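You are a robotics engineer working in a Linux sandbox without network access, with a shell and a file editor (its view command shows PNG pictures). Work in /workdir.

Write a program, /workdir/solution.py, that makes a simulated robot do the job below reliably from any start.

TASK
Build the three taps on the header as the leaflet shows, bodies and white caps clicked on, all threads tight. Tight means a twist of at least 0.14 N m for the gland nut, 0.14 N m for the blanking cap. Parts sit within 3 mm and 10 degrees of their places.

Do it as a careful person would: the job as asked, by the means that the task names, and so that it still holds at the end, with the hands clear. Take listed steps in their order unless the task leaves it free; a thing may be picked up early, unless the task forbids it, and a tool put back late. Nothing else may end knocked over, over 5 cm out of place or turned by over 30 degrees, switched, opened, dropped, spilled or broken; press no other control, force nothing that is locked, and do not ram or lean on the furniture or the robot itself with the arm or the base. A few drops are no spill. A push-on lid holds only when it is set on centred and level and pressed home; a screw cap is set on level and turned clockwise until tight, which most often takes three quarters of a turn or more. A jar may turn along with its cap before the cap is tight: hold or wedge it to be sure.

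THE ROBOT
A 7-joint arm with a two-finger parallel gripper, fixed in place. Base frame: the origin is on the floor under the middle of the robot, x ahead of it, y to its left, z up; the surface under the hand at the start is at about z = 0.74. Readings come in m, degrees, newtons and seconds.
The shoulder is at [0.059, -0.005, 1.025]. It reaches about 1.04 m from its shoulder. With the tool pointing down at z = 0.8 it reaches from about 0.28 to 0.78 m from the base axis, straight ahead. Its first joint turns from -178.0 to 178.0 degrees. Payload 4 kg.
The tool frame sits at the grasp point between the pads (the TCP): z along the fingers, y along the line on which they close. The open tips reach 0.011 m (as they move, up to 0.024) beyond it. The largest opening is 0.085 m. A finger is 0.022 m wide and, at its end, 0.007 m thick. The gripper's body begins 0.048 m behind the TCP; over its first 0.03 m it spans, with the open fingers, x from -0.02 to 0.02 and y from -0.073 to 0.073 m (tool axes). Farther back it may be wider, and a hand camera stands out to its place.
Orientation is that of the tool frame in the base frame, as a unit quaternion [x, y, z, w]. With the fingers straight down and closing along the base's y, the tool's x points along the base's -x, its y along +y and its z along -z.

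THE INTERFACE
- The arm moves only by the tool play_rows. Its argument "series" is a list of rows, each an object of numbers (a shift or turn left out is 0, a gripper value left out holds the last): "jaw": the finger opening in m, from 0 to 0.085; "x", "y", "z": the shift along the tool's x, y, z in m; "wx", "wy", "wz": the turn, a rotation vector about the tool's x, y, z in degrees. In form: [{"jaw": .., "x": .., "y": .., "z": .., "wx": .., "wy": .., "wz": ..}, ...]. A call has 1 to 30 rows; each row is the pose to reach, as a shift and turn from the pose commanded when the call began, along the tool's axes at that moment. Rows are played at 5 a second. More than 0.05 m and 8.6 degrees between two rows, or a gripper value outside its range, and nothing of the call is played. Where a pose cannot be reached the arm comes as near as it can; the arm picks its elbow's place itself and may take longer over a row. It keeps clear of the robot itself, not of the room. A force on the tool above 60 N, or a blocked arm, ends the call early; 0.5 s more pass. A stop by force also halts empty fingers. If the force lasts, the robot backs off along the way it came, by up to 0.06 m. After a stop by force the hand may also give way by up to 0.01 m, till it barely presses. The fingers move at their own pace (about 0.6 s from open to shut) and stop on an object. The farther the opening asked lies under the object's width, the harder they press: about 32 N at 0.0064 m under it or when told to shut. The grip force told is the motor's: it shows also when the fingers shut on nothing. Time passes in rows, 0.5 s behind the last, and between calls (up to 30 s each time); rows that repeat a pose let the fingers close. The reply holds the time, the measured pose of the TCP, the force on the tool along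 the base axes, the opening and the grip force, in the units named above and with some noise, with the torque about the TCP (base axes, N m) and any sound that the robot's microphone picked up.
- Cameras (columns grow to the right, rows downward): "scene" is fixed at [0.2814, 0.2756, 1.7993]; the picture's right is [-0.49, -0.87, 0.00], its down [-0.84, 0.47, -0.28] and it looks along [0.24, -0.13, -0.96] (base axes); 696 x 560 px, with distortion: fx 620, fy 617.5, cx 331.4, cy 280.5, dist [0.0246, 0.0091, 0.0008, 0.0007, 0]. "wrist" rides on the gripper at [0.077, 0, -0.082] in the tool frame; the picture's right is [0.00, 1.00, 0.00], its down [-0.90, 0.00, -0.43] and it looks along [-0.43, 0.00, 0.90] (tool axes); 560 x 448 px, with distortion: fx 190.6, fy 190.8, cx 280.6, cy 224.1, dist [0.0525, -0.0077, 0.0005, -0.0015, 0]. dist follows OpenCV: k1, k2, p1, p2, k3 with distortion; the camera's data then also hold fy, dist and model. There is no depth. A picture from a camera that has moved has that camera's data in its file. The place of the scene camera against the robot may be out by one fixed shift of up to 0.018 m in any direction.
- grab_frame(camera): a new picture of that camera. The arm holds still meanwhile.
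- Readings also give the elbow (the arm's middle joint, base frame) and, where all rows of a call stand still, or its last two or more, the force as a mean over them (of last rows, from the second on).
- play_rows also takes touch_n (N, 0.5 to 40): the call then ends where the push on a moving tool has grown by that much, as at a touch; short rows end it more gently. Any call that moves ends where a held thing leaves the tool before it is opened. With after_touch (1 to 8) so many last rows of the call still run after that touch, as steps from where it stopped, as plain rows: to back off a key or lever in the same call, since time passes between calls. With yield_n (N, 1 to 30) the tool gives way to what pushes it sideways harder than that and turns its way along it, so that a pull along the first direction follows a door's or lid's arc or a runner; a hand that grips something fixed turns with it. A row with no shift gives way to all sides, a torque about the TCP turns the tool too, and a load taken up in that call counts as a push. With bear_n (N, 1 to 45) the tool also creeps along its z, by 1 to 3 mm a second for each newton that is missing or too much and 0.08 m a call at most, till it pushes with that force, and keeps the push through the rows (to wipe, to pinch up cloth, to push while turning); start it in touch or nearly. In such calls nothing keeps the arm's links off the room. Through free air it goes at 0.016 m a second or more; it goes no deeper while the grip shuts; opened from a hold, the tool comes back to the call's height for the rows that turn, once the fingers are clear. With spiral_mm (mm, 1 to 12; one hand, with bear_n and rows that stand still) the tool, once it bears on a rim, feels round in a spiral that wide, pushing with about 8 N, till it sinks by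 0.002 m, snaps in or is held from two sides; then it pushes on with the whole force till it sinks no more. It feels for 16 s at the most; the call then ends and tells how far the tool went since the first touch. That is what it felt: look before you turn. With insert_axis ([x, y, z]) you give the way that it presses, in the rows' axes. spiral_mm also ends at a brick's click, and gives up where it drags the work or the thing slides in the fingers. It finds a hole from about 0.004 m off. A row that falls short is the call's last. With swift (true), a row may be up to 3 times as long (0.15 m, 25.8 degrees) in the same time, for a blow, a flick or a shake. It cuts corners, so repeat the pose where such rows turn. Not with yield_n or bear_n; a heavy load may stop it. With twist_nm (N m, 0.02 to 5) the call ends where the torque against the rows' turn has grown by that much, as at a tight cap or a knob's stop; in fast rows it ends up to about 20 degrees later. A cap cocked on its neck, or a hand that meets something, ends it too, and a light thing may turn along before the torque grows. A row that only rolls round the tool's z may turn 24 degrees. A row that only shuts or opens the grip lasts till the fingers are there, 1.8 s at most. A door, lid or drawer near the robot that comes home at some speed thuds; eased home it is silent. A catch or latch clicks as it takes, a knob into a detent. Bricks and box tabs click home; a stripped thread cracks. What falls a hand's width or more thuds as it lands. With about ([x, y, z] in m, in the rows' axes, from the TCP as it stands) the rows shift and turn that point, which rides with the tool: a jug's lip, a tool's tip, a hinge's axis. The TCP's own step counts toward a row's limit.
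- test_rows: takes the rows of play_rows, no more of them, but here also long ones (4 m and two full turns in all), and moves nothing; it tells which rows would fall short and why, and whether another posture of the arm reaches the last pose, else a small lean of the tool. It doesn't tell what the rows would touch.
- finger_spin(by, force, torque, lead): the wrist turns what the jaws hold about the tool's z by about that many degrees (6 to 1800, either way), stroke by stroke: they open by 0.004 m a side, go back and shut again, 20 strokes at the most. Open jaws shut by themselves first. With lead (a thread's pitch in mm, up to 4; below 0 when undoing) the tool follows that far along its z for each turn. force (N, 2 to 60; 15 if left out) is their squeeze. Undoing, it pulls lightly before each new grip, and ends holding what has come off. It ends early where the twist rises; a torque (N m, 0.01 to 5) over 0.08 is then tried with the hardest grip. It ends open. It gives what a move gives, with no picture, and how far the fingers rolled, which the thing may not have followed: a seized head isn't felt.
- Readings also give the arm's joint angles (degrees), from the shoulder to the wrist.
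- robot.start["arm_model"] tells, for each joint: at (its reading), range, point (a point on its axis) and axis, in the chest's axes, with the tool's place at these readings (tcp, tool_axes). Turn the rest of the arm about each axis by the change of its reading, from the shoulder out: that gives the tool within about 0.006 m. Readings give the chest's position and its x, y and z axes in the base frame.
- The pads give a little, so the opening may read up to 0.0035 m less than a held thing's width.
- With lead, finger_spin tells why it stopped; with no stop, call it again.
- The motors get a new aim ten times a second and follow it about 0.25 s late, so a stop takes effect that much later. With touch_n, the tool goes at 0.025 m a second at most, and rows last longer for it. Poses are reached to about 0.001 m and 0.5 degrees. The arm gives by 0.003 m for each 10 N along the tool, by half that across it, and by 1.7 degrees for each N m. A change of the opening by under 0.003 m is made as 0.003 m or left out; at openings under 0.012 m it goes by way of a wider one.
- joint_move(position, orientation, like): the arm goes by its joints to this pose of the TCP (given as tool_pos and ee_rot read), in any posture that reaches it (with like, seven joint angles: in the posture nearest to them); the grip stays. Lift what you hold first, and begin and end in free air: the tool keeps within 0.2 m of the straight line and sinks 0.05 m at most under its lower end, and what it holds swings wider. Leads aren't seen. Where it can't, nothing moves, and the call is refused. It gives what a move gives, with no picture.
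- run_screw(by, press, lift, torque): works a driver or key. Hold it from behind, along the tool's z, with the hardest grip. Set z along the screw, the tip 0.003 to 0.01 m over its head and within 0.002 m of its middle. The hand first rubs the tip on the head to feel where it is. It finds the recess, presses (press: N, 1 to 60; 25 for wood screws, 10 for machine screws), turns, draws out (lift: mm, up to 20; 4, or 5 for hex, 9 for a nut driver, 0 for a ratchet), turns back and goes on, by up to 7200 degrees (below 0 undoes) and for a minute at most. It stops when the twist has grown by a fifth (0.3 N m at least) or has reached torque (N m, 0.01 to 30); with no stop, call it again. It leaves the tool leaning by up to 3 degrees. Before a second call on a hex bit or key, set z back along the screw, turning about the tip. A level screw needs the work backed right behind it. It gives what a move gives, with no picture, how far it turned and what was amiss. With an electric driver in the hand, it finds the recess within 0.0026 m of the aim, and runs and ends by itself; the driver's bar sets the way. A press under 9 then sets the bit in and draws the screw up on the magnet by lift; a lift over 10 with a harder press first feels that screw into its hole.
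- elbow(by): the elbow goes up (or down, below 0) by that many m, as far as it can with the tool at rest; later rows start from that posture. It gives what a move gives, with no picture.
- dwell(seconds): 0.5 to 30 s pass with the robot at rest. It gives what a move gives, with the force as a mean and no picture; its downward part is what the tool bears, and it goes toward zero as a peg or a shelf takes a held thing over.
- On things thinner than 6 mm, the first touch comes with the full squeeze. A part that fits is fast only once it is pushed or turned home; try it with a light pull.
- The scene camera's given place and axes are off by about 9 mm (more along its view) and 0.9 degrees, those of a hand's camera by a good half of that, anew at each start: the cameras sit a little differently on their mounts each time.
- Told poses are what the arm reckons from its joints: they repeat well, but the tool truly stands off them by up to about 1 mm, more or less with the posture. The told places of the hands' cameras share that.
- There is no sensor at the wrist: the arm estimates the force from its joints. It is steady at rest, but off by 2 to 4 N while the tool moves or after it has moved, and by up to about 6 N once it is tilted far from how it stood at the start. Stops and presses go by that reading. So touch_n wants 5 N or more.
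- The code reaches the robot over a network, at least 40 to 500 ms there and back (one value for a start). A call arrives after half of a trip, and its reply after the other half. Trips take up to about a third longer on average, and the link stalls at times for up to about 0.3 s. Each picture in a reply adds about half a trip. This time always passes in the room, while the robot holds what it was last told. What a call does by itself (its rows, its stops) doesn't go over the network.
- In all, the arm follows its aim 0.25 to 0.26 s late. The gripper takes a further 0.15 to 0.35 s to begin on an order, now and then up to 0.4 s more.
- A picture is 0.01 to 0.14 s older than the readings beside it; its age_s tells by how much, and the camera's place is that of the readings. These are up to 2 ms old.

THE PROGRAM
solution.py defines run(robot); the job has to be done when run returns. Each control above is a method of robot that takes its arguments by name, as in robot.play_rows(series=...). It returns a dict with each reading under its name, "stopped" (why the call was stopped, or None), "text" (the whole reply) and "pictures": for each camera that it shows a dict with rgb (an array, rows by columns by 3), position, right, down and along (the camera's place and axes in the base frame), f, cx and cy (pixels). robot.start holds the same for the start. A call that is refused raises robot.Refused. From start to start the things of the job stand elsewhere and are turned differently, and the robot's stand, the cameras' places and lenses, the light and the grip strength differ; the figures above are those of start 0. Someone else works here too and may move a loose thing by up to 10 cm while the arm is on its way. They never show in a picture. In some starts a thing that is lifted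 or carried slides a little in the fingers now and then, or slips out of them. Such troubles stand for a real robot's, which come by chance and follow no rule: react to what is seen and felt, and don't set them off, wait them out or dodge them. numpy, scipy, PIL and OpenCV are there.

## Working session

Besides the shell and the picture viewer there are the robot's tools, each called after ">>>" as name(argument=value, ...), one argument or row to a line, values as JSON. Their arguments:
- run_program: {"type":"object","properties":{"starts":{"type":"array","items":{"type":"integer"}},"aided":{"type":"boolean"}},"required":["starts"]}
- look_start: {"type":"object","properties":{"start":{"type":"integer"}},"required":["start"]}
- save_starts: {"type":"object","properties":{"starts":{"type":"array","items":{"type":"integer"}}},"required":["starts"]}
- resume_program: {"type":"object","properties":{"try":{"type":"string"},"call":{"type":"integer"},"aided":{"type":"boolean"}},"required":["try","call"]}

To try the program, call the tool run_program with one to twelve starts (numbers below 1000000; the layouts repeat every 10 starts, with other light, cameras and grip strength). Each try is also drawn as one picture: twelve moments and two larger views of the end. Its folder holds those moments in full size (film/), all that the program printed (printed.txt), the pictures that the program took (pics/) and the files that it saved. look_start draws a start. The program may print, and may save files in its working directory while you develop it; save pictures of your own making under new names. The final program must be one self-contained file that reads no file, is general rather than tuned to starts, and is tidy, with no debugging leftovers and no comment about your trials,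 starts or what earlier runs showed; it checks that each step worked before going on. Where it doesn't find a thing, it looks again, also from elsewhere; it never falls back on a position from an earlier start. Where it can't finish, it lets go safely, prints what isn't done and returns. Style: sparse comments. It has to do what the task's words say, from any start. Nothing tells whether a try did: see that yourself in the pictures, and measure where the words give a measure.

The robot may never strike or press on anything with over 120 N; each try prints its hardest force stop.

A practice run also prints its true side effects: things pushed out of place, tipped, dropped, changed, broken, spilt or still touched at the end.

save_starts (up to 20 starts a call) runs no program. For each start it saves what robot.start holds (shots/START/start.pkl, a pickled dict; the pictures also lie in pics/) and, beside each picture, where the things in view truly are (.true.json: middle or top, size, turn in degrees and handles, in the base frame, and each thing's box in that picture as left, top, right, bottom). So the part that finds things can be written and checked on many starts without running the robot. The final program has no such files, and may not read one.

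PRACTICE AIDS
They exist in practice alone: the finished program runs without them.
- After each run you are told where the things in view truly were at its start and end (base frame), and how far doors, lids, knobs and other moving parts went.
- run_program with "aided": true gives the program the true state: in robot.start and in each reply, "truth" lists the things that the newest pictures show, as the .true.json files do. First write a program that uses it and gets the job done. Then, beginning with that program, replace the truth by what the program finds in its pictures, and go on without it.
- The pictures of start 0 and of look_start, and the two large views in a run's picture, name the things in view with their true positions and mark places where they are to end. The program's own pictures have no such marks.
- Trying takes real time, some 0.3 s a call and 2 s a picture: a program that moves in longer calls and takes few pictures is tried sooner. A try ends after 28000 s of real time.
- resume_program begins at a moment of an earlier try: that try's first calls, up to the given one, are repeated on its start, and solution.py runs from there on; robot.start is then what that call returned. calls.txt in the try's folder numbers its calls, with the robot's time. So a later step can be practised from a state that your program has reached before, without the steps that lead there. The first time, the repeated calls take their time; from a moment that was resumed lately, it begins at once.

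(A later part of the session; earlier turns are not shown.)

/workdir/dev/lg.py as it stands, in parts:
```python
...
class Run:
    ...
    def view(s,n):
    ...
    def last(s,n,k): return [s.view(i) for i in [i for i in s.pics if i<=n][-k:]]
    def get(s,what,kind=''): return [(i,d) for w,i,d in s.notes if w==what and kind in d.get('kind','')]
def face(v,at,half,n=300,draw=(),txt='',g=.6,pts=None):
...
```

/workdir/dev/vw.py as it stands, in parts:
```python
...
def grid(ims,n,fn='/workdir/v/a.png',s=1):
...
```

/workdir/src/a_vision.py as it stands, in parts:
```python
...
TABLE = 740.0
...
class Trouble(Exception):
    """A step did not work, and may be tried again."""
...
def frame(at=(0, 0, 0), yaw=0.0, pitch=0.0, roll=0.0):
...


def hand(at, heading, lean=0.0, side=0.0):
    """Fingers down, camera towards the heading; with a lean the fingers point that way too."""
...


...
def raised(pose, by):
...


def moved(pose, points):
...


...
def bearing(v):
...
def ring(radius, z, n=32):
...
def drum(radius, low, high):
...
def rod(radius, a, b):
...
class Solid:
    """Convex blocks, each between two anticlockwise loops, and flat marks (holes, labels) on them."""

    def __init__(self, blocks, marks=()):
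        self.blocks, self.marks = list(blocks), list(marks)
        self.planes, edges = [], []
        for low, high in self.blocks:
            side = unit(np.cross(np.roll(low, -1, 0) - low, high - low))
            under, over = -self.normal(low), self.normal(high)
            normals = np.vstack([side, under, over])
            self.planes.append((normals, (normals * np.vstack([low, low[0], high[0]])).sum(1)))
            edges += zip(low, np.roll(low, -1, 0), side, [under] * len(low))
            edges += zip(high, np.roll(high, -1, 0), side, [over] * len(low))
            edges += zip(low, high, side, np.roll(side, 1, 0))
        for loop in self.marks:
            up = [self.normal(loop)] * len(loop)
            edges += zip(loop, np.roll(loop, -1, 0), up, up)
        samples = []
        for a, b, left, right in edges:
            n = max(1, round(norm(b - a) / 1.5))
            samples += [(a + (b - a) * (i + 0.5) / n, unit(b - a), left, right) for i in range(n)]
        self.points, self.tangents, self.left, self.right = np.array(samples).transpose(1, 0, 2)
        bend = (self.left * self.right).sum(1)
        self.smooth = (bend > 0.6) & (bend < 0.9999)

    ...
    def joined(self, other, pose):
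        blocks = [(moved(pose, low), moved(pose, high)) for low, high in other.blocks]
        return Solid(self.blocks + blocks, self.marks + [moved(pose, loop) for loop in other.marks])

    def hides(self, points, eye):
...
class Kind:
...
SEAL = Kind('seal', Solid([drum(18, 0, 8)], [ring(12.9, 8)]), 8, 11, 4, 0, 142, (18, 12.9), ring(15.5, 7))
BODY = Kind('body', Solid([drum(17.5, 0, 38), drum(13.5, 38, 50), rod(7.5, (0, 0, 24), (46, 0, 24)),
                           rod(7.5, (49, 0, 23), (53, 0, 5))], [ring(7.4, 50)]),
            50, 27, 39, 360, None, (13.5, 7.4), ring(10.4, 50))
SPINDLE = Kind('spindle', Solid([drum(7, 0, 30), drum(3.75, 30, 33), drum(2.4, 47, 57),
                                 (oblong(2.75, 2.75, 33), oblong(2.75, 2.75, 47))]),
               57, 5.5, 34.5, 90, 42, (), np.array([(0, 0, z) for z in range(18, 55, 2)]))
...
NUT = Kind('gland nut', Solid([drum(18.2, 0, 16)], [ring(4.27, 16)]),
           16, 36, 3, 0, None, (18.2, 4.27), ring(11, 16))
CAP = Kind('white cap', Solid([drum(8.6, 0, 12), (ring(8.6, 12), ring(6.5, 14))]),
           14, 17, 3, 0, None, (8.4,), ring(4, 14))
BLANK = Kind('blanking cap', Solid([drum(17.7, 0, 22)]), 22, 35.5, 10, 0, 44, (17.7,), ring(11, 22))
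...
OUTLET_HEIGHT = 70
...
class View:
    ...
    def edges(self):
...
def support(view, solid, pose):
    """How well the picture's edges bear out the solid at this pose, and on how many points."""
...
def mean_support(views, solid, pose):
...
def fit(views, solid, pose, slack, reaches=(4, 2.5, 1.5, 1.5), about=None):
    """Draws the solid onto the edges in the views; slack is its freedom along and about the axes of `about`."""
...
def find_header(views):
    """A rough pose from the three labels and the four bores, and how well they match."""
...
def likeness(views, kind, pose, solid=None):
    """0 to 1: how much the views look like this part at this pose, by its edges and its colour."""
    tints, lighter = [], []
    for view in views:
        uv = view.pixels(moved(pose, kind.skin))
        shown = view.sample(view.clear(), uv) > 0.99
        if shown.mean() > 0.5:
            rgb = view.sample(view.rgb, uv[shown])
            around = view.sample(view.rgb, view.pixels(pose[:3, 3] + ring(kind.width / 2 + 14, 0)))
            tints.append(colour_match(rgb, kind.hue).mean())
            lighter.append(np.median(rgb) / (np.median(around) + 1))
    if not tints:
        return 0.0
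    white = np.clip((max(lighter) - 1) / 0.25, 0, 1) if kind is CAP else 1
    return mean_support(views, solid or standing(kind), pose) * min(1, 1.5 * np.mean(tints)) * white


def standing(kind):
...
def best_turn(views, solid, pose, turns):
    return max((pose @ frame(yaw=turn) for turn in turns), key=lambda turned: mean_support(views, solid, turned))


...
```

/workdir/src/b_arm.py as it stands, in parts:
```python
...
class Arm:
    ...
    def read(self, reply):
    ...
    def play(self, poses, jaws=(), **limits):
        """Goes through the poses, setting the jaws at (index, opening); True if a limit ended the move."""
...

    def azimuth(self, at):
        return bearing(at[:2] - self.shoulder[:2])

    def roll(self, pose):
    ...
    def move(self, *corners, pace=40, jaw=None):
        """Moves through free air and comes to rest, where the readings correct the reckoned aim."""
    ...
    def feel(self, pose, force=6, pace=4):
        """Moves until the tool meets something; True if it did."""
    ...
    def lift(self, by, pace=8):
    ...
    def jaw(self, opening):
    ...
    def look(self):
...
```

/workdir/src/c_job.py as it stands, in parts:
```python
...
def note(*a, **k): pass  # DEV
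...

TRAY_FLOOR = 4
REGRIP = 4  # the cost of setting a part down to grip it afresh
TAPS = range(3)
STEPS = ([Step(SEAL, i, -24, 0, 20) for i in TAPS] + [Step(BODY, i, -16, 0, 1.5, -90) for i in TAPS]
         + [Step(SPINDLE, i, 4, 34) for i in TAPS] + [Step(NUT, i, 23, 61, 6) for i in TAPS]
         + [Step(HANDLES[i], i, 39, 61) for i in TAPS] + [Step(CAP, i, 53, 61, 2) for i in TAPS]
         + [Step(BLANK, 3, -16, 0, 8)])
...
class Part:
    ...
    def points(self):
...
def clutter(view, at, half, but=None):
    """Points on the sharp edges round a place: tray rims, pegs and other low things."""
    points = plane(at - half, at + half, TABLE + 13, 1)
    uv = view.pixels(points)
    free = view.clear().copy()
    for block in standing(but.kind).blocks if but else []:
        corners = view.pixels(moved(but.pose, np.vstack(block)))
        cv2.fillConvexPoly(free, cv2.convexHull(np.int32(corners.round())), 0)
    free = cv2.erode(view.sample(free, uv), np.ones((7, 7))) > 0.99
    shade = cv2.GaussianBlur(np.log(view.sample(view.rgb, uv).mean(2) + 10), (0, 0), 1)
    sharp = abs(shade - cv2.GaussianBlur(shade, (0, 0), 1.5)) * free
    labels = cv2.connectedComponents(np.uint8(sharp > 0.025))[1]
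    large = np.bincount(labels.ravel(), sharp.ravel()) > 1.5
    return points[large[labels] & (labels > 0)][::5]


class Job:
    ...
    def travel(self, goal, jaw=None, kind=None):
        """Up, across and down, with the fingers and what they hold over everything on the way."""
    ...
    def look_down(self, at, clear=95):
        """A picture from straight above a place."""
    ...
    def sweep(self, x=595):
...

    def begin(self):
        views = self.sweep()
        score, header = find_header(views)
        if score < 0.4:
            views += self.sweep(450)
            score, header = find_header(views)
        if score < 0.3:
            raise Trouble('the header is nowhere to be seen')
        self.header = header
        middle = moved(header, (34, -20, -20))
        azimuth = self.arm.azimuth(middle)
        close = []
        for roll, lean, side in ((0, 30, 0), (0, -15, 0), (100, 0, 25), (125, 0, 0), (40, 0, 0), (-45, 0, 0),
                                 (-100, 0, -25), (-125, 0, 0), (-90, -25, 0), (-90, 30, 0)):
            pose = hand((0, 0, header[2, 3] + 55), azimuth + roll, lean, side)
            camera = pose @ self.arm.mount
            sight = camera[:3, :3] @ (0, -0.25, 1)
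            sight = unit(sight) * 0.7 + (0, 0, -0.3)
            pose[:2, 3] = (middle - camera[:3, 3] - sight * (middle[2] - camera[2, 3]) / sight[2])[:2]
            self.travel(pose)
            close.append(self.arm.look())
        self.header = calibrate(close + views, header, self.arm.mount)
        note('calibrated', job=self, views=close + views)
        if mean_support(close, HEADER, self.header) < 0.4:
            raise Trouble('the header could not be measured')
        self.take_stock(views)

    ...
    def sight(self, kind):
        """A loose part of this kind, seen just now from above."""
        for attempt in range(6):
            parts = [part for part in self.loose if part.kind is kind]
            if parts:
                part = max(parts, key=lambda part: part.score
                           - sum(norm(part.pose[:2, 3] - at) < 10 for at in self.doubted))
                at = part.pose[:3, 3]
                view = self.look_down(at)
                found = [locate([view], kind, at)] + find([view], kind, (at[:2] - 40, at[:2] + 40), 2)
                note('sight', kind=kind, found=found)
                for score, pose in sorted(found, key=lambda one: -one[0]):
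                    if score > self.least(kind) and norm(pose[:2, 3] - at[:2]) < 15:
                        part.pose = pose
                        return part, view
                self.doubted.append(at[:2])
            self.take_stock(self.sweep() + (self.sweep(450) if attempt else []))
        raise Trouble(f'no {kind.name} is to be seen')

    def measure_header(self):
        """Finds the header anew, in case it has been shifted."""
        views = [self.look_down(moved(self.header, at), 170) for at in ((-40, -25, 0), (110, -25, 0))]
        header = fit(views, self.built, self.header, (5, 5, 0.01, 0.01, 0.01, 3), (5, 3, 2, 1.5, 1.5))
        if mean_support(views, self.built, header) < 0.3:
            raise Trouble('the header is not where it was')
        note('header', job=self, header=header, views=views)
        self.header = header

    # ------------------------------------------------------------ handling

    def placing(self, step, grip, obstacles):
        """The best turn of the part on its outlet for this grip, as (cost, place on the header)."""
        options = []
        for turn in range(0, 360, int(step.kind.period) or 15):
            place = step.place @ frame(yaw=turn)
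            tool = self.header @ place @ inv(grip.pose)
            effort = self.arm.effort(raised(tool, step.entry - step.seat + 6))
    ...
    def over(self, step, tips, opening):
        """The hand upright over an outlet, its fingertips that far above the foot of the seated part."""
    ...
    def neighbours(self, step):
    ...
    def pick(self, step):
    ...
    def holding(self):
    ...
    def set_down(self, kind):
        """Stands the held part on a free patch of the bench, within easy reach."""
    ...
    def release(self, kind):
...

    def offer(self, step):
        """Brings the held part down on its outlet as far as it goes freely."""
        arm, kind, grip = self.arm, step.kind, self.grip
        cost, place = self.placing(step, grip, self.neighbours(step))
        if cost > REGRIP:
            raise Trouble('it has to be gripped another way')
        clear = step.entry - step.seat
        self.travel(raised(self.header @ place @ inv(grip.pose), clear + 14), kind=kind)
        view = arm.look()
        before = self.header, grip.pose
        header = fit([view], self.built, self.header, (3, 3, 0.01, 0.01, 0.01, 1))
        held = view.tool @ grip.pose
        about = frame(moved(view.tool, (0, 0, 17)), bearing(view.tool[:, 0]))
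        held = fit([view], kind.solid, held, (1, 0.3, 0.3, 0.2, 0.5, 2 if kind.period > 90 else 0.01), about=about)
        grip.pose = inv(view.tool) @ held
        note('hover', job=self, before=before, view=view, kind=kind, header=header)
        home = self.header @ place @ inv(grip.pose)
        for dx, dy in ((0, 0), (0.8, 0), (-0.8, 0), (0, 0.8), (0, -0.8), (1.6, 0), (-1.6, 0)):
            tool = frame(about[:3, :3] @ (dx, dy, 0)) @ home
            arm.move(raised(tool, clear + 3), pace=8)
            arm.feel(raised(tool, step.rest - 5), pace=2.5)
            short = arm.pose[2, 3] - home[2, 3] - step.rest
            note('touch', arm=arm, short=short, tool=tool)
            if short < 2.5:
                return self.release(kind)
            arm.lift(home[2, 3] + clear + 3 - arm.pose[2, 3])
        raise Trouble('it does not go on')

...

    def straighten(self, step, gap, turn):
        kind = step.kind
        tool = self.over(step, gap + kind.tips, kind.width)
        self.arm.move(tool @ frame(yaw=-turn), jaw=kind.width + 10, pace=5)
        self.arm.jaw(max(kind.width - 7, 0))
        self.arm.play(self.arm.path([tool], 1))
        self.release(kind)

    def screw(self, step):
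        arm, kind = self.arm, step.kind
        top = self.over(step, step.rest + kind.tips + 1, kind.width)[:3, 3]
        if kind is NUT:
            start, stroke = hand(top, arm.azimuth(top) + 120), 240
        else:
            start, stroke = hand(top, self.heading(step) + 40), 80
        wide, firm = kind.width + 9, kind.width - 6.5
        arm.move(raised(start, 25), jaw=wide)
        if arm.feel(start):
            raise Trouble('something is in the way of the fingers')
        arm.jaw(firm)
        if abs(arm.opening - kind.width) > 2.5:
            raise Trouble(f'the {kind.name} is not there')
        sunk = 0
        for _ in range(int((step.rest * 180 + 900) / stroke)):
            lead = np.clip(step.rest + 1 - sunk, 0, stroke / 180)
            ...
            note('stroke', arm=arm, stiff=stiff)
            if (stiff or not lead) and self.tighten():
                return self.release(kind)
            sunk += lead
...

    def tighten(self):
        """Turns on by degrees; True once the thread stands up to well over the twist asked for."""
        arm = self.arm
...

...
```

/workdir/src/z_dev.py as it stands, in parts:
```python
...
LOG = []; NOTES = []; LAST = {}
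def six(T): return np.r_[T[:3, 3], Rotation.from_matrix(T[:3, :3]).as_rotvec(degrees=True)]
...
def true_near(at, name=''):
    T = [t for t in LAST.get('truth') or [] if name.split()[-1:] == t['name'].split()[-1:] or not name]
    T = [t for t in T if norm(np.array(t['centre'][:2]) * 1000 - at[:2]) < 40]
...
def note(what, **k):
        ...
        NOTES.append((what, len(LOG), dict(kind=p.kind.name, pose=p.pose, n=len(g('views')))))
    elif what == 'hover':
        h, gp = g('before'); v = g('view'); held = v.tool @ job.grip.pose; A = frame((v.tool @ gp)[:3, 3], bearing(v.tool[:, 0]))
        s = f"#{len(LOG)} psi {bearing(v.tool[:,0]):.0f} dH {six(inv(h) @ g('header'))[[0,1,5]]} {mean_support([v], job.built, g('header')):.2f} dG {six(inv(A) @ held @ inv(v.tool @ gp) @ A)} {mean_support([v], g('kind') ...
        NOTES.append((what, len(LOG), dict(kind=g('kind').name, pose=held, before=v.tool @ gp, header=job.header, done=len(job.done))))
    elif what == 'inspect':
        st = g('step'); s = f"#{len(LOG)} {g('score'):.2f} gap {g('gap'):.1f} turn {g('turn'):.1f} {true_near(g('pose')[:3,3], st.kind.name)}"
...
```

```bash
cd /workdir/dev && cat > a.py <<'E'
from lg import *
from scipy.optimize import minimize
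data=[]
for n,s in [(13,24),(14,31),(14,32),(14,33),(14,35),(14,36)]:
    r=Run(n,s)
    for i,d in r.get('pick','body'):
        data.append((r.last(i,d['n']),d['pose']))
class Sp(Solid):
    pass
def model(p):
    z0,x1,z1,x2,z2,r,R,h,rn,rb=p
    so=Solid([drum(R,0,h),drum(rn,h,50),rod(r,(0,0,z0),(x1,0,z1)),rod(r,(x1,0,z1),(x2,0,z2))],[ring(rb,50)])
    keep=(so.points[:,0]<19)|so.smooth
    for a in ('points','tangents','left','right','smooth'): setattr(so,a,getattr(so,a)[keep])
    return so
p=np.array([24,46,24,53,10,7.5,17.5,38,13.5,7.4])
def total(p):
    so=model(p); return np.mean([mean_support(v,so,po) for v,po in data])
for it in range(3):
    so=model(p); data=[(v,fit(v,so,po,(2,2,2,.01,.01,3),(2,1.5))) for v,po in data]
    for k in range(10):
        ds=np.array([-2,-1,-.5,0,.5,1,2])*(1 if k in(0,1,2,3,4,7) else .2)*(2 if it==0 else 1)
        sc=[total(p+np.eye(10)[k]*d) for d in ds]; p[k]+=ds[np.argmax(sc)]
    print(p.round(2).tolist(),max(sc))
so=model(p); print([round(po[2,3],1) for v,po in data])
grid([face(v[-1],moved(po,(20,0,25)),50,360,[(so,po)]) for v,po in data][:15],5)
E
time python a.py
```

```text
[28.0, 47.0, 28.0, 52.0, 11.0, 7.5, 17.5, 38.0, 13.1, 7.6] 0.6245867512061719
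[30.0, 46.0, 28.0, 52.0, 11.5, 7.5, 17.5, 37.5, 12.9, 7.6] 0.6433705062989007
[29.5, 45.5, 28.0, 52.0, 11.5, 7.5, 17.5, 37.5, 12.8, 7.6] 0.6491446389862848
[np.float64(743.4), np.float64(739.8), np.float64(743.4), np.float64(744.6), np.float64(742.9), np.float64(743.1), np.float64(739.1), np.float64(744.3), np.float64(743.1), np.float64(744.3), np.float64(743.9)]
real	0m14.925s
user	0m14.186s
sys	0m0.283s
```

View /workdir/v/a.png

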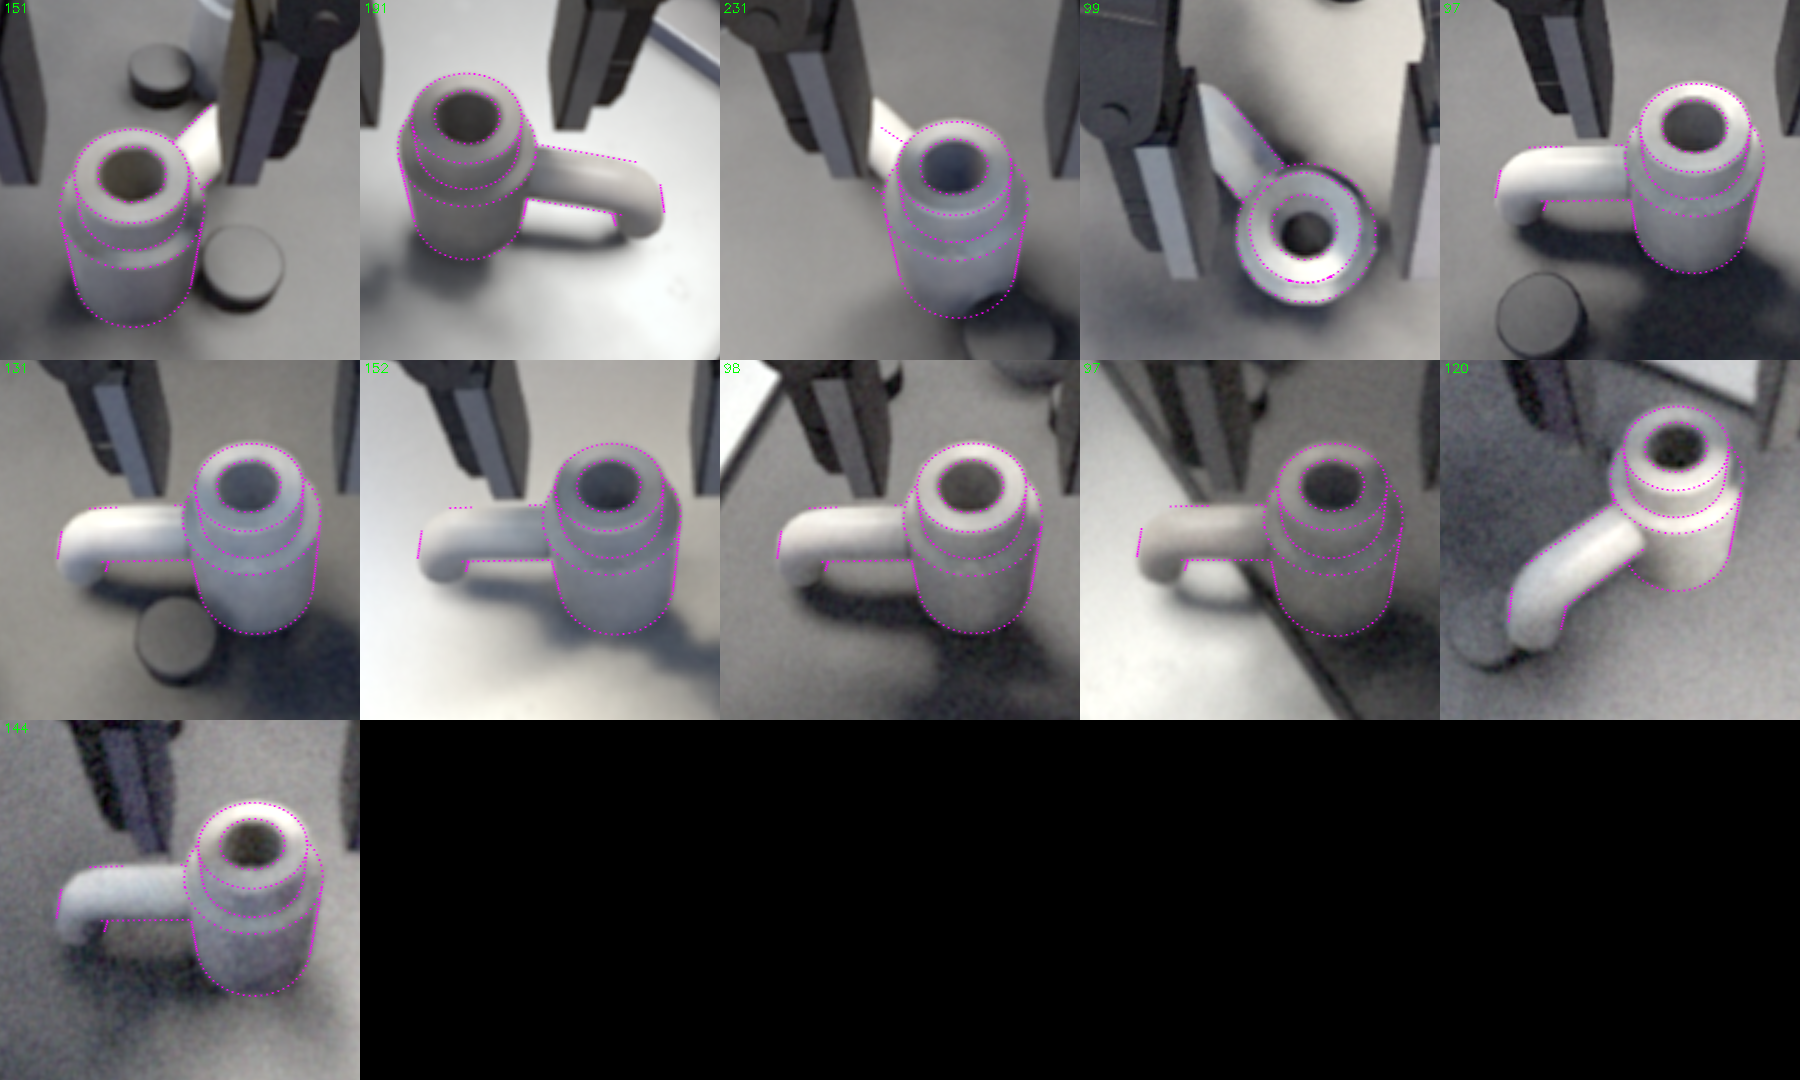

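```bash
cd /workdir/dev && cat > a.py <<'E'
from lg import *
r=Run(14,36)
for a,b in ((260,275),(310,319),(348,369)):
  for i in range(a,b):
    n,k,o=r.log[i-1]
    if n=='play_rows': print(i,len(k['series']),'wz',round(k['series'][-1]['wz']),[x['jaw'] for x in k['series'] if 'jaw' in x],'j7',o['joint angles'][6],'M',o['moment'],'op',o['opening'],o['grasp_force'],(o['stopped'] or '')[:18])
  print()
print(r.log[269][2]['text'])
E
python a.py
```

```text
260 7 wz 0 [] j7 89.9 M [-0.16, -0.01, 0.13] op 0.0459 0.1 
261 2 wz 0 [0.0295] j7 90.0 M [-0.17, 0.02, 0.15] op 0.0367 25.5 
262 30 wz 240 [] j7 -109.8 M [0.06, -0.15, 0.08] op 0.0367 25.3 
263 16 wz -240 [0.045, 0.0295] j7 80.7 M [-0.15, 0.17, 0.02] op 0.0356 20.2 
264 30 wz 240 [] j7 -120.2 M [0.02, 0.07, 0.04] op 0.0356 15.7 
265 16 wz -240 [0.045, 0.0295] j7 69.3 M [-0.2, 0.19, 0.01] op 0.0367 25.6 
266 30 wz 240 [] j7 -143.4 M [-0.12, 0.18, -0.01] op 0.0364 25.2 
267 16 wz -240 [0.045, 0.0295] j7 68.8 M [-0.05, 0.06, -0.01] op 0.0367 25.2 
268 30 wz 240 [] j7 -145.4 M [-0.2, 0.05, -0.05] op 0.0367 25.1 
269 16 wz -240 [0.045, 0.0295] j7 68.3 M [0.13, 0.28, 0.04] op 0.0353 15.5 
270 30 wz 240 [] j7 -47.2 M [-0.09, 0.13, -0.08] op 0.0353 14.4 stopped in row 17:
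271 4 wz 3 [] j7 -49.2 M [-0.06, 0.22, 0.33] op 0.0356 15.5 
272 4 wz 3 [] j7 -51.9 M [0.14, -0.11, 0.44] op 0.0361 17.4 
273 2 wz 0 [0.046] j7 -52.4 M [0.07, -0.01, 0.0] op 0.0465 0.1 
274 6 wz 0 [] j7 -50.5 M [-0.51, 0.2, -0.26] op 0.0465 0.0 

310 16 wz -240 [0.045, 0.0295] j7 77.0 M [-0.18, -0.06, -0.09] op 0.0367 25.2 
311 30 wz 240 [] j7 -149.5 M [-0.08, 0.27, -0.02] op 0.0367 24.9 
312 16 wz -240 [0.045, 0.0295] j7 77.3 M [-0.06, 0.06, -0.08] op 0.0356 19.9 
313 30 wz 240 [] j7 -0.8 M [0.07, 0.1, -0.15] op 0.0353 15.0 stopped in row 11:
314 4 wz 3 [] j7 -2.8 M [-0.2, 0.06, 0.22] op 0.0353 14.5 
315 4 wz 3 [] j7 -5.6 M [-0.3, 0.05, 0.3] op 0.0353 14.5 
316 4 wz 3 [] j7 -8.1 M [-0.3, -0.03, 0.41] op 0.0353 15.1 
317 2 wz 0 [0.046] j7 -8.8 M [-0.3, 0.04, -0.03] op 0.0456 0.0 
318 6 wz 0 [] j7 -7.8 M [0.04, 0.14, -0.33] op 0.0456 0.1 

348 30 wz 240 [] j7 -144.2 M [-0.03, -0.08, 0.07] op 0.0353 15.0 
349 16 wz -240 [0.045, 0.0295] j7 90.4 M [-0.13, -0.05, -0.17] op 0.0367 24.9 
350 30 wz 240 [] j7 72.2 M [-0.05, 0.05, 0.06] op 0.0367 25.9 stopped in row 3: 
351 4 wz 3 [] j7 69.4 M [0.01, 0.08, 0.03] op 0.0367 25.5 
352 4 wz 3 [] j7 66.4 M [-0.05, 0.26, -0.01] op 0.0367 25.0 
353 4 wz 3 [] j7 63.6 M [-0.09, 0.09, 0.02] op 0.0367 24.9 
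354 4 wz 3 [] j7 60.5 M [-0.11, 0.25, -0.03] op 0.0367 25.7 
355 4 wz 3 [] j7 57.7 M [-0.21, 0.27, -0.02] op 0.0367 25.4 
356 7 wz -33 [0.045, 0.0295] j7 89.8 M [-0.16, 0.08, 0.14] op 0.0367 25.4 
357 30 wz 240 [] j7 -3.2 M [0.08, 0.12, -0.01] op 0.0367 25.4 stopped in row 13:
358 4 wz 3 [] j7 -5.2 M [-0.04, 0.26, 0.33] op 0.0367 26.0 
359 4 wz 3 [] j7 -8.0 M [-0.09, 0.33, 0.23] op 0.0367 25.1 
360 4 wz 3 [] j7 -10.8 M [-0.23, 0.29, 0.18] op 0.0367 24.7 
361 4 wz 3 [] j7 -13.8 M [-0.26, 0.08, 0.13] op 0.0364 24.7 
362 4 wz 3 [] j7 -17.3 M [-0.31, 0.15, 0.08] op 0.0361 23.3 
363 10 wz -109 [0.045, 0.0295] j7 89.5 M [0.05, 0.07, -0.14] op 0.0361 20.0 
364 30 wz 240 [] j7 83.4 M [-0.15, 0.24, -0.1] op 0.0353 19.0 stopped in row 3: 
365 4 wz 3 [] j7 81.2 M [-0.07, 0.13, 0.36] op 0.0356 16.2 
366 4 wz 3 [] j7 77.9 M [0.2, 0.0, 0.37] op 0.0361 17.1 
367 2 wz 0 [0.046] j7 77.3 M [0.04, 0.14, 0.01] op 0.0465 0.1 
368 6 wz 0 [] j7 78.6 M [-0.09, -0.02, -0.17] op 0.0465 0.1 

clock: 531.1
tool_pos: [0.5521, 0.0275, 0.8593]
ee_rot: [1.0, -0.011, -0.002, 0.001]
contact_force: [0.2, 0.2, 1.1]
moment: [-0.09, 0.13, -0.08]
opening: 0.0353
grasp_force: 14.4
joint angles: [-31.8, 55.9, -67.6, 90.9, 54.0, 71.3, -47.2]
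elbow: [0.3482, -0.1898, 1.2659]
joints allow a turn about the tool's z of: [220.0, -230.0]
chest position: [0.0001, -0.0, 1.0248]
chest axes: [[1.0, 0.0, 0.0], [0.0, 1.0, 0.0], [0.0, 0.0, 1.0]]
stopped in row 17: the torque grew by the amount asked; the commanded pose is now the measured one
```

```bash
cd /workdir/src && python - <<'E'
import re
s=open('a_vision.py').read()
def rep(a,b,n=1):
    global s
    assert s.count(a)>=1,a
    s=s.replace(a,b)
rep('''    """Convex blocks, each between two anticlockwise loops, and flat marks (holes, labels) on them."""

    def __init__(self, blocks, marks=()):
        self.blocks, self.marks = list(blocks), list(marks)
        self.planes, edges = [], []
        for low, high in self.blocks:
''','''    """Convex blocks, each between two anticlockwise loops, flat marks on them, and pipes whose ends are no edges."""

    def __init__(self, blocks, marks=(), pipes=()):
        self.blocks, self.marks, self.pipes = list(blocks), list(marks), list(pipes)
        self.planes, edges = [], []
        for index, (low, high) in enumerate(self.blocks + self.pipes):
''')
rep('''            edges += zip(low, np.roll(low, -1, 0), side, [under] * len(low))
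            edges += zip(high, np.roll(high, -1, 0), side, [over] * len(low))
            edges += zip(low, high, side, np.roll(side, 1, 0))
''','''            edges += zip(low, high, side, np.roll(side, 1, 0))
            if index < len(self.blocks):
                edges += zip(low, np.roll(low, -1, 0), side, [under] * len(low))
                edges += zip(high, np.roll(high, -1, 0), side, [over] * len(low))
''')
rep('''        blocks = [(moved(pose, low), moved(pose, high)) for low, high in other.blocks]
        return Solid(self.blocks + blocks, self.marks + [moved(pose, loop) for loop in other.marks])
''','''        pairs = (self.blocks, other.blocks), (self.marks, other.marks), (self.pipes, other.pipes)
        return Solid(*(own + [moved(pose, piece) for piece in new] for own, new in pairs))
''')
rep('''BODY = Kind('body', Solid([drum(17.5, 0, 38), drum(13.5, 38, 50), rod(7.5, (0, 0, 24), (46, 0, 24)),
                           rod(7.5, (49, 0, 23), (53, 0, 5))], [ring(7.4, 50)]),
            50, 27, 39, 360, None, (13.5, 7.4), ring(10.4, 50))
''','''SPOUT = [(0, 0, 29), (40, 0, 28.5), (48, 0, 25), (51, 0, 18), (52, 0, 10)]
BODY = Kind('body', Solid([drum(17.5, 0, 37.5), drum(12.9, 37.5, 50)], [ring(7.6, 50)],
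                          [rod(7.5, a, b) for a, b in zip(SPOUT, SPOUT[1:])]),
            50, 27, 39, 360, None, (12.9, 7.6), ring(10.4, 50))
''')
rep("if kind is CAP else 1\n","if kind is CAP and solid is None else 1\n")
rep('''    return max((pose @ frame(yaw=turn) for turn in turns), key=lambda turned: mean_support(views, solid, turned))
''','''    def evidence(turned):
        values, counts = np.array([support(view, solid, turned) for view in views]).T
        return (values - 0.1) @ counts

    return max((pose @ frame(yaw=turn) for turn in turns), key=evidence)
''')
open('a_vision.py','w').write(s)
E
cd ../dev && cat > a.py <<'E'
from lg import *
data=[]
R=[Run(n,s) for n,s in [(13,24),(14,31),(14,32),(14,33),(14,35),(14,36)]]
for r in R:
    for i,d in r.get('pick','body'):
        data.append((r.last(i,d['n']),d['pose']))
def model(p):
    S=[(0,0,p[0])]+[(p[i],0,p[i+1]) for i in (1,3,5,7)]
    return Solid([drum(17.5, 0, 37.5), drum(12.9, 37.5, 50)], [ring(7.6, 50)],[rod(p[9], a, b) for a, b in zip(S, S[1:])])
p=np.array([29,40,28.5,48,25,51,18,52,10,7.5])
def total(p):
    so=model(p); return np.mean([mean_support(v,so,po) for v,po in data])
for it in range(2):
    so=model(p); data=[(v,fit(v,so,po,(2,2,2,.01,.01,3),(2,1.5))) for v,po in data]
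    for k in (0,2,3,4,5,7,9):
        ds=np.array([-2,-1,-.5,0,.5,1,2])*(1 if k<9 else .2)
        sc=[total(p+np.eye(10)[k]*d) for d in ds]; p[k]+=ds[np.argmax(sc)]
    print(p.round(2).tolist(),max(sc))
for r in R[1:]:
    for i,d in r.get('inspect','body'):
        v=r.view(i); st=STEPS[d['done']]; home=d['header']@st.place
        pose=best_turn([v],BODY.solid,raised(home,1),range(-60,61,2)); pose=fit([v],BODY.solid,pose,(.1,.1,2,.01,.01,3),(1.5,1.5))
        T=[t for t in v.truth if t['name']=='tap body' and norm(np.array(t['centre'])*1000-pose[:3,3])<50]
        print(i,round(bearing(pose[:,0])+90,1),[t['yaw'] for t in T],round(pose[2,3]-home[2,3],1),round(mean_support([v],BODY.solid,pose),2))
E
python a.py
```

```text
[28.0, 40.0, 28.5, 46.0, 25.0, 50.0, 18.0, 52.5, 10.0, 7.5] 0.6466641397356536
[27.5, 40.0, 28.5, 46.5, 25.5, 49.5, 18.0, 52.5, 10.0, 7.5] 0.6490904807688138
111 269.7 [-90.0] 0.9 0.64
118 -52.3 [-52.0] 1.8 0.63
125 265.1 [-16.0] 0.9 0.56
109 -86.6 [-86.0] 1.6 0.6
116 -48.8 [-49.0] 0.5 0.58
123 267.4 [-10.0] 1.1 0.52
164 -16.1 [-16.0] 1.0 0.54
171 21.8 [22.0] 0.7 0.57
178 -25.6 [67.0] 1.1 0.49
110 -85.5 [-86.0] 2.0 0.56
117 -41.7 [-42.0] 1.9 0.56
124 261.0 [1.0] 1.9 0.49
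109 -1.2 [] 0.9 0.53
114 -1.3 [] -0.2 0.54
133 -2.8 [-3.0] 0.9 0.5
138 -3.3 [-3.0] 0.6 0.51
156 -5.0 [-5.0] 1.0 0.57
163 37.6 [37.0] 1.1 0.61
170 -1.0 [-1.0] 1.9 0.57
178 -0.5 [-1.0] 0.3 0.58
```

```bash
cd /workdir/src && cat > ../dev/ed.py <<'E'
class Ed:
    def __init__(s,f): s.f='/workdir/src/'+f; s.s=open(s.f).read()
    def rep(s,a,b):
        assert s.s.count(a)==1,(s.s.count(a),a)
        s.s=s.s.replace(a,b); open(s.f,'w').write(s.s)
    def between(s,a,z,b):
        assert s.s.count(a)==1,(s.s.count(a),a)
        i=s.s.index(a); j=s.s.index(z,i) if z else len(s.s)
        s.s=s.s[:i]+b+s.s[j:]; open(s.f,'w').write(s.s)
E
cd ../dev && python - <<'E'
from ed import Ed
v=Ed('a_vision.py')
v.rep("[(0, 0, 29), (40, 0, 28.5), (48, 0, 25), (51, 0, 18), (52, 0, 10)]","[(0, 0, 28), (40, 0, 28.5), (46.5, 0, 25.5), (52.5, 0, 10)]")
a=Ed('b_arm.py')
a.rep('''    def azimuth(self, at):''','''    def unwind(self):
        """Takes a plain posture, elbow up, well over the bench."""
        for at in ((480, 0, 1040), (400, 0, 1150), (560, 0, 1100)):
            pose = hand(at, 0, 12)
            try:
                self.read(self.robot.joint_move(position=(pose[:3, 3] / 1000).tolist(), like=[0, 15, 0, 90, 0, 65, 0],
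                                                orientation=Rotation.from_matrix(pose[:3, :3]).as_quat().tolist()))
            except self.robot.Refused:
                continue
            self.aim, self.unsure = self.pose, True
            return

    def azimuth(self, at):''')
j=Ed('c_job.py')
j.rep("standing(but.kind).blocks if but","standing(but.kind).blocks + but.kind.solid.pipes if but")
j.rep('''    def begin(self):
        views = self.sweep()''','''    def begin(self):
        self.arm.unwind()
        views = self.sweep()''')
j.between("    def measure_header(self):","    # ------------------------------------------------------------ handling",'''    def measure_header(self):
        """Finds the header anew, in case it has been shifted."""
        for attempt in range(3):
            if attempt:
                self.header = find_header(self.sweep() + (self.sweep(450) if attempt > 1 else []))[1] @ frame(
                    (0, 0, self.header[2, 3] - TABLE - OUTLET_HEIGHT))
            views = [self.look_down(moved(self.header, at), 170) for at in ((-40, -25, 0), (110, -25, 0))]
            header = fit(views, self.built, self.header, (5, 5, 0.01, 0.01, 0.01, 3), (5, 3, 2, 1.5, 1.5))
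            note('header', job=self, header=header, views=views)
            if mean_support(views, self.built, header) > 0.3:
                self.header = header
                return
        raise Trouble('the header is nowhere to be seen')

''')
j.between("    def offer(self, step):","    def straighten",'''    def check_hold(self, view, kind):
        """Corrects the grip's pose from a picture; True if the part has slid in the fingers."""
        expected = view.tool @ self.grip.pose
        about = frame(moved(view.tool, (0, 0, 17)), bearing(view.tool[:, 0]))
        spin = 2 if kind.period > 90 else 0.01
        poses = [fit([view], kind.solid, expected, (1, 0.3, 0.3, 0.2, 0.5, spin), about=about)]
        poses += [fit([view], kind.solid, raised(expected, -drop), (1, 0.5, 1.5, 4, 4, spin), about=about)
                  for drop in (3, 6, 9)]
        scores = [mean_support([view], kind.solid, pose) for pose in poses]
        best = np.argmax(scores + np.array([0.08, 0, 0, 0]))
        note('hover', job=self, view=view, kind=kind, expected=expected, poses=poses, scores=scores, best=best)
        self.grip.pose = inv(view.tool) @ poses[best]
        return best > 0

    def offer(self, step):
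        """Brings the held part down on its outlet as far as it goes freely."""
        arm, kind, grip = self.arm, step.kind, self.grip
        cost, place = self.placing(step, grip, self.neighbours(step))
        if cost > REGRIP:
            raise Trouble('it has to be gripped another way')
        clear = step.entry - step.seat
        self.travel(raised(self.header @ place @ inv(grip.pose), clear + 16), kind=kind)
        view = arm.look()
        if self.check_hold(view, kind) and kind is not SPINDLE:
            raise Trouble('it has slid in the fingers')
        home = self.header @ place @ inv(grip.pose)
        height = clear + 8
        for dx, dy in ((0, 0), (0.8, 0), (-0.8, 0), (0, 0.8), (0, -0.8), (1.6, 0), (-1.6, 0)):
            tool = frame(moved(frame(yaw=bearing(home[:, 0])), (dx, dy, 0))) @ home
            arm.move(raised(tool, height), pace=8)
            arm.feel(raised(tool, step.rest - 5), pace=2.5)
            short = arm.pose[2, 3] - home[2, 3] - step.rest
            note('touch', arm=arm, short=short, tool=tool)
            if short < 2.5:
                return self.release(kind)
            height = max(clear, short + step.rest) + 3
            arm.lift(height - short - step.rest)
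        raise Trouble('it does not go on')

    def inspect(self, step):
        """How far the part on an outlet stands above its seat, and how far it is turned."""
        kind = step.kind
        self.travel(self.over(step, max(step.entry - step.seat, step.rest) + kind.height + 4, 45), jaw=45)
        views = [self.arm.look()]
        home = self.header @ step.place
        poses = [raised(home, gap) for gap in np.arange(-1, step.entry - step.seat + 2, 0.5)]
        pose = max(poses, key=lambda pose: likeness(views, kind, pose, kind.solid))
        if kind.period > 90:
            pose = best_turn(views, kind.solid, pose, np.arange(0, kind.period, 2) - kind.period / 2)
        pose = fit(views, kind.solid, pose, (0.1, 0.1, 2, 0.01, 0.01, 3 if kind.period > 90 else 0.01), (1.5, 1.5))
        score = likeness(views, kind, pose, kind.solid)
        gap, turn = pose[2, 3] - home[2, 3], bearing((inv(home) @ pose)[:, 0])
        note('inspect', job=self, step=step, pose=pose, score=score, gap=gap, turn=turn, view=views[0])
        return (gap, turn) if score > 0.1 else (None, None)

    def press(self, step, opening, start, force):
        """Pushes the part down with the fingertips."""
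        arm = self.arm
        home = self.over(step, step.kind.height, opening)
        arm.move(raised(home, start + 4), jaw=opening)
        arm.feel(raised(home, -1 - 0.8 * force), force, pace=1.5 if start < 10 else 3)
        note('click', arm=arm, short=arm.pose[2, 3] - home[2, 3])
        arm.move(raised(home, start + 12), pace=8)

''')
j.rep("wide, firm = kind.width + 9, kind.width - 6.5","wide, firm = kind.width + 9, kind.width - 9")
j.rep('''            if (stiff or not lead) and self.tighten():
                return self.release(kind)''','''            if (stiff or not lead) and self.tighten(wide):
                return self.release(kind)''')
j.between("    def tighten(self):",None,'''    def tighten(self, wide):
        """Turns on by degrees; True if the thread bears well over the twist asked for."""
        arm = self.arm
        twists = []
        while len(twists) < 2 or len(twists) < 8 and twists[-1] < 0.5 and max(twists) > 0.2:
            arm.play([arm.aim @ frame(yaw=turn) for turn in (1, 2, 3, 3)])
            note('tighten', arm=arm)
            twists.append(arm.reply['moment'][2])
        arm.jaw(wide)
        note('slack', arm=arm)
        return max(twists) - max(arm.reply['moment'][2], 0) > 2.2 * TIGHT

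    def secure(self, step):
        """Pushes or screws a part home; False if it is not on its outlet."""
        kind = step.kind
        for attempt in range(6):
            gap, turn = self.inspect(step)
            if gap is None:
                return False
            if abs(turn) > 5:
                self.straighten(step, gap, turn)
            elif kind is SEAL and gap > 2:
                self.press(step, 29.5, 24, 7)
            elif kind in (BODY, CAP) and 'snap' not in self.arm.heard:
                self.press(step, 0, 4, min(28 + 6 * attempt, 40))
            elif kind in (NUT, BLANK) and not self.tight:
                self.screw(step)
                self.tight = True
            else:
                return True
        raise Trouble('it does not go home')

    def complete(self, step):
        offered = False
        for _ in range(8):
            try:
                if not offered:
                    self.pick(step)
                    self.arm.heard, self.tight = '', False
                    self.offer(step)
                    offered = True
                if self.secure(step):
                    return
                offered = False
            except Trouble as trouble:
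                print(f'{step}: {trouble}')
                note('trouble', job=self)
                if self.holding():
                    self.set_down(step.kind)
                else:
                    self.release(step.kind)
        raise Trouble('gave up')

    def work(self):
        self.begin()
        for step in STEPS:
            note('step', step=step, arm=self.arm)
            self.complete(step)
            self.done.append(step)
            self.built = self.built.joined(step.kind.solid, step.place)
            if step.outlet == 2:
                self.measure_header()


def run(robot):
    job = Job(robot)
    try:
        job.work()
    except Trouble as trouble:
        print('Stopped:', trouble)
        job.arm.jaw(min(job.arm.opening + 10, 85))
    job.arm.lift(60)
''')
j.rep("TRAY_FLOOR = 4\n","TIGHT = 0.14\nTRAY_FLOOR = 4\n")
j.rep("raise Trouble(f'no {kind.name} is to be seen')","raise RuntimeError(f'no {kind.name} is to be seen')")
j.rep("for attempt in range(6):\n            parts","for attempt in range(3):\n            parts")
z=Ed('z_dev.py')
z.between("    elif what == 'hover':","    elif what == 'inspect':",'''    elif what == 'hover':
        v = g('view'); e = g('expected'); A = frame(e[:3, 3], bearing(v.tool[:, 0])); held = g('poses')[g('best')]; hd = fit([v], job.built, job.header, (3, 3, 0.01, 0.01, 0.01, 1))
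        s = f"#{len(LOG)} psi {bearing(v.tool[:,0]):.0f} dH {six(inv(job.header) @ hd)[[0,1,5]]} {mean_support([v], job.built, hd):.2f} dG {six(inv(A) @ held @ inv(e) @ A)} {np.round(g('scores'),2).tolist()} mid {moved(held,(0,0,g('kind').height/2))} {true_near(held[:3,3], g('kind').name)}"
        NOTES.append((what, len(LOG), dict(kind=g('kind').name, pose=held, before=e, header=job.header, done=len(job.done))))
''')
z.rep("name.split()[-1:] == t['name'].split()[-1:] or not name","(name.split()[-1:] == t['name'].split()[-1:] and ('blank' in name) == ('blank' in t['name'])) or not name")
E
../src/build
```

```text
(no output)
```

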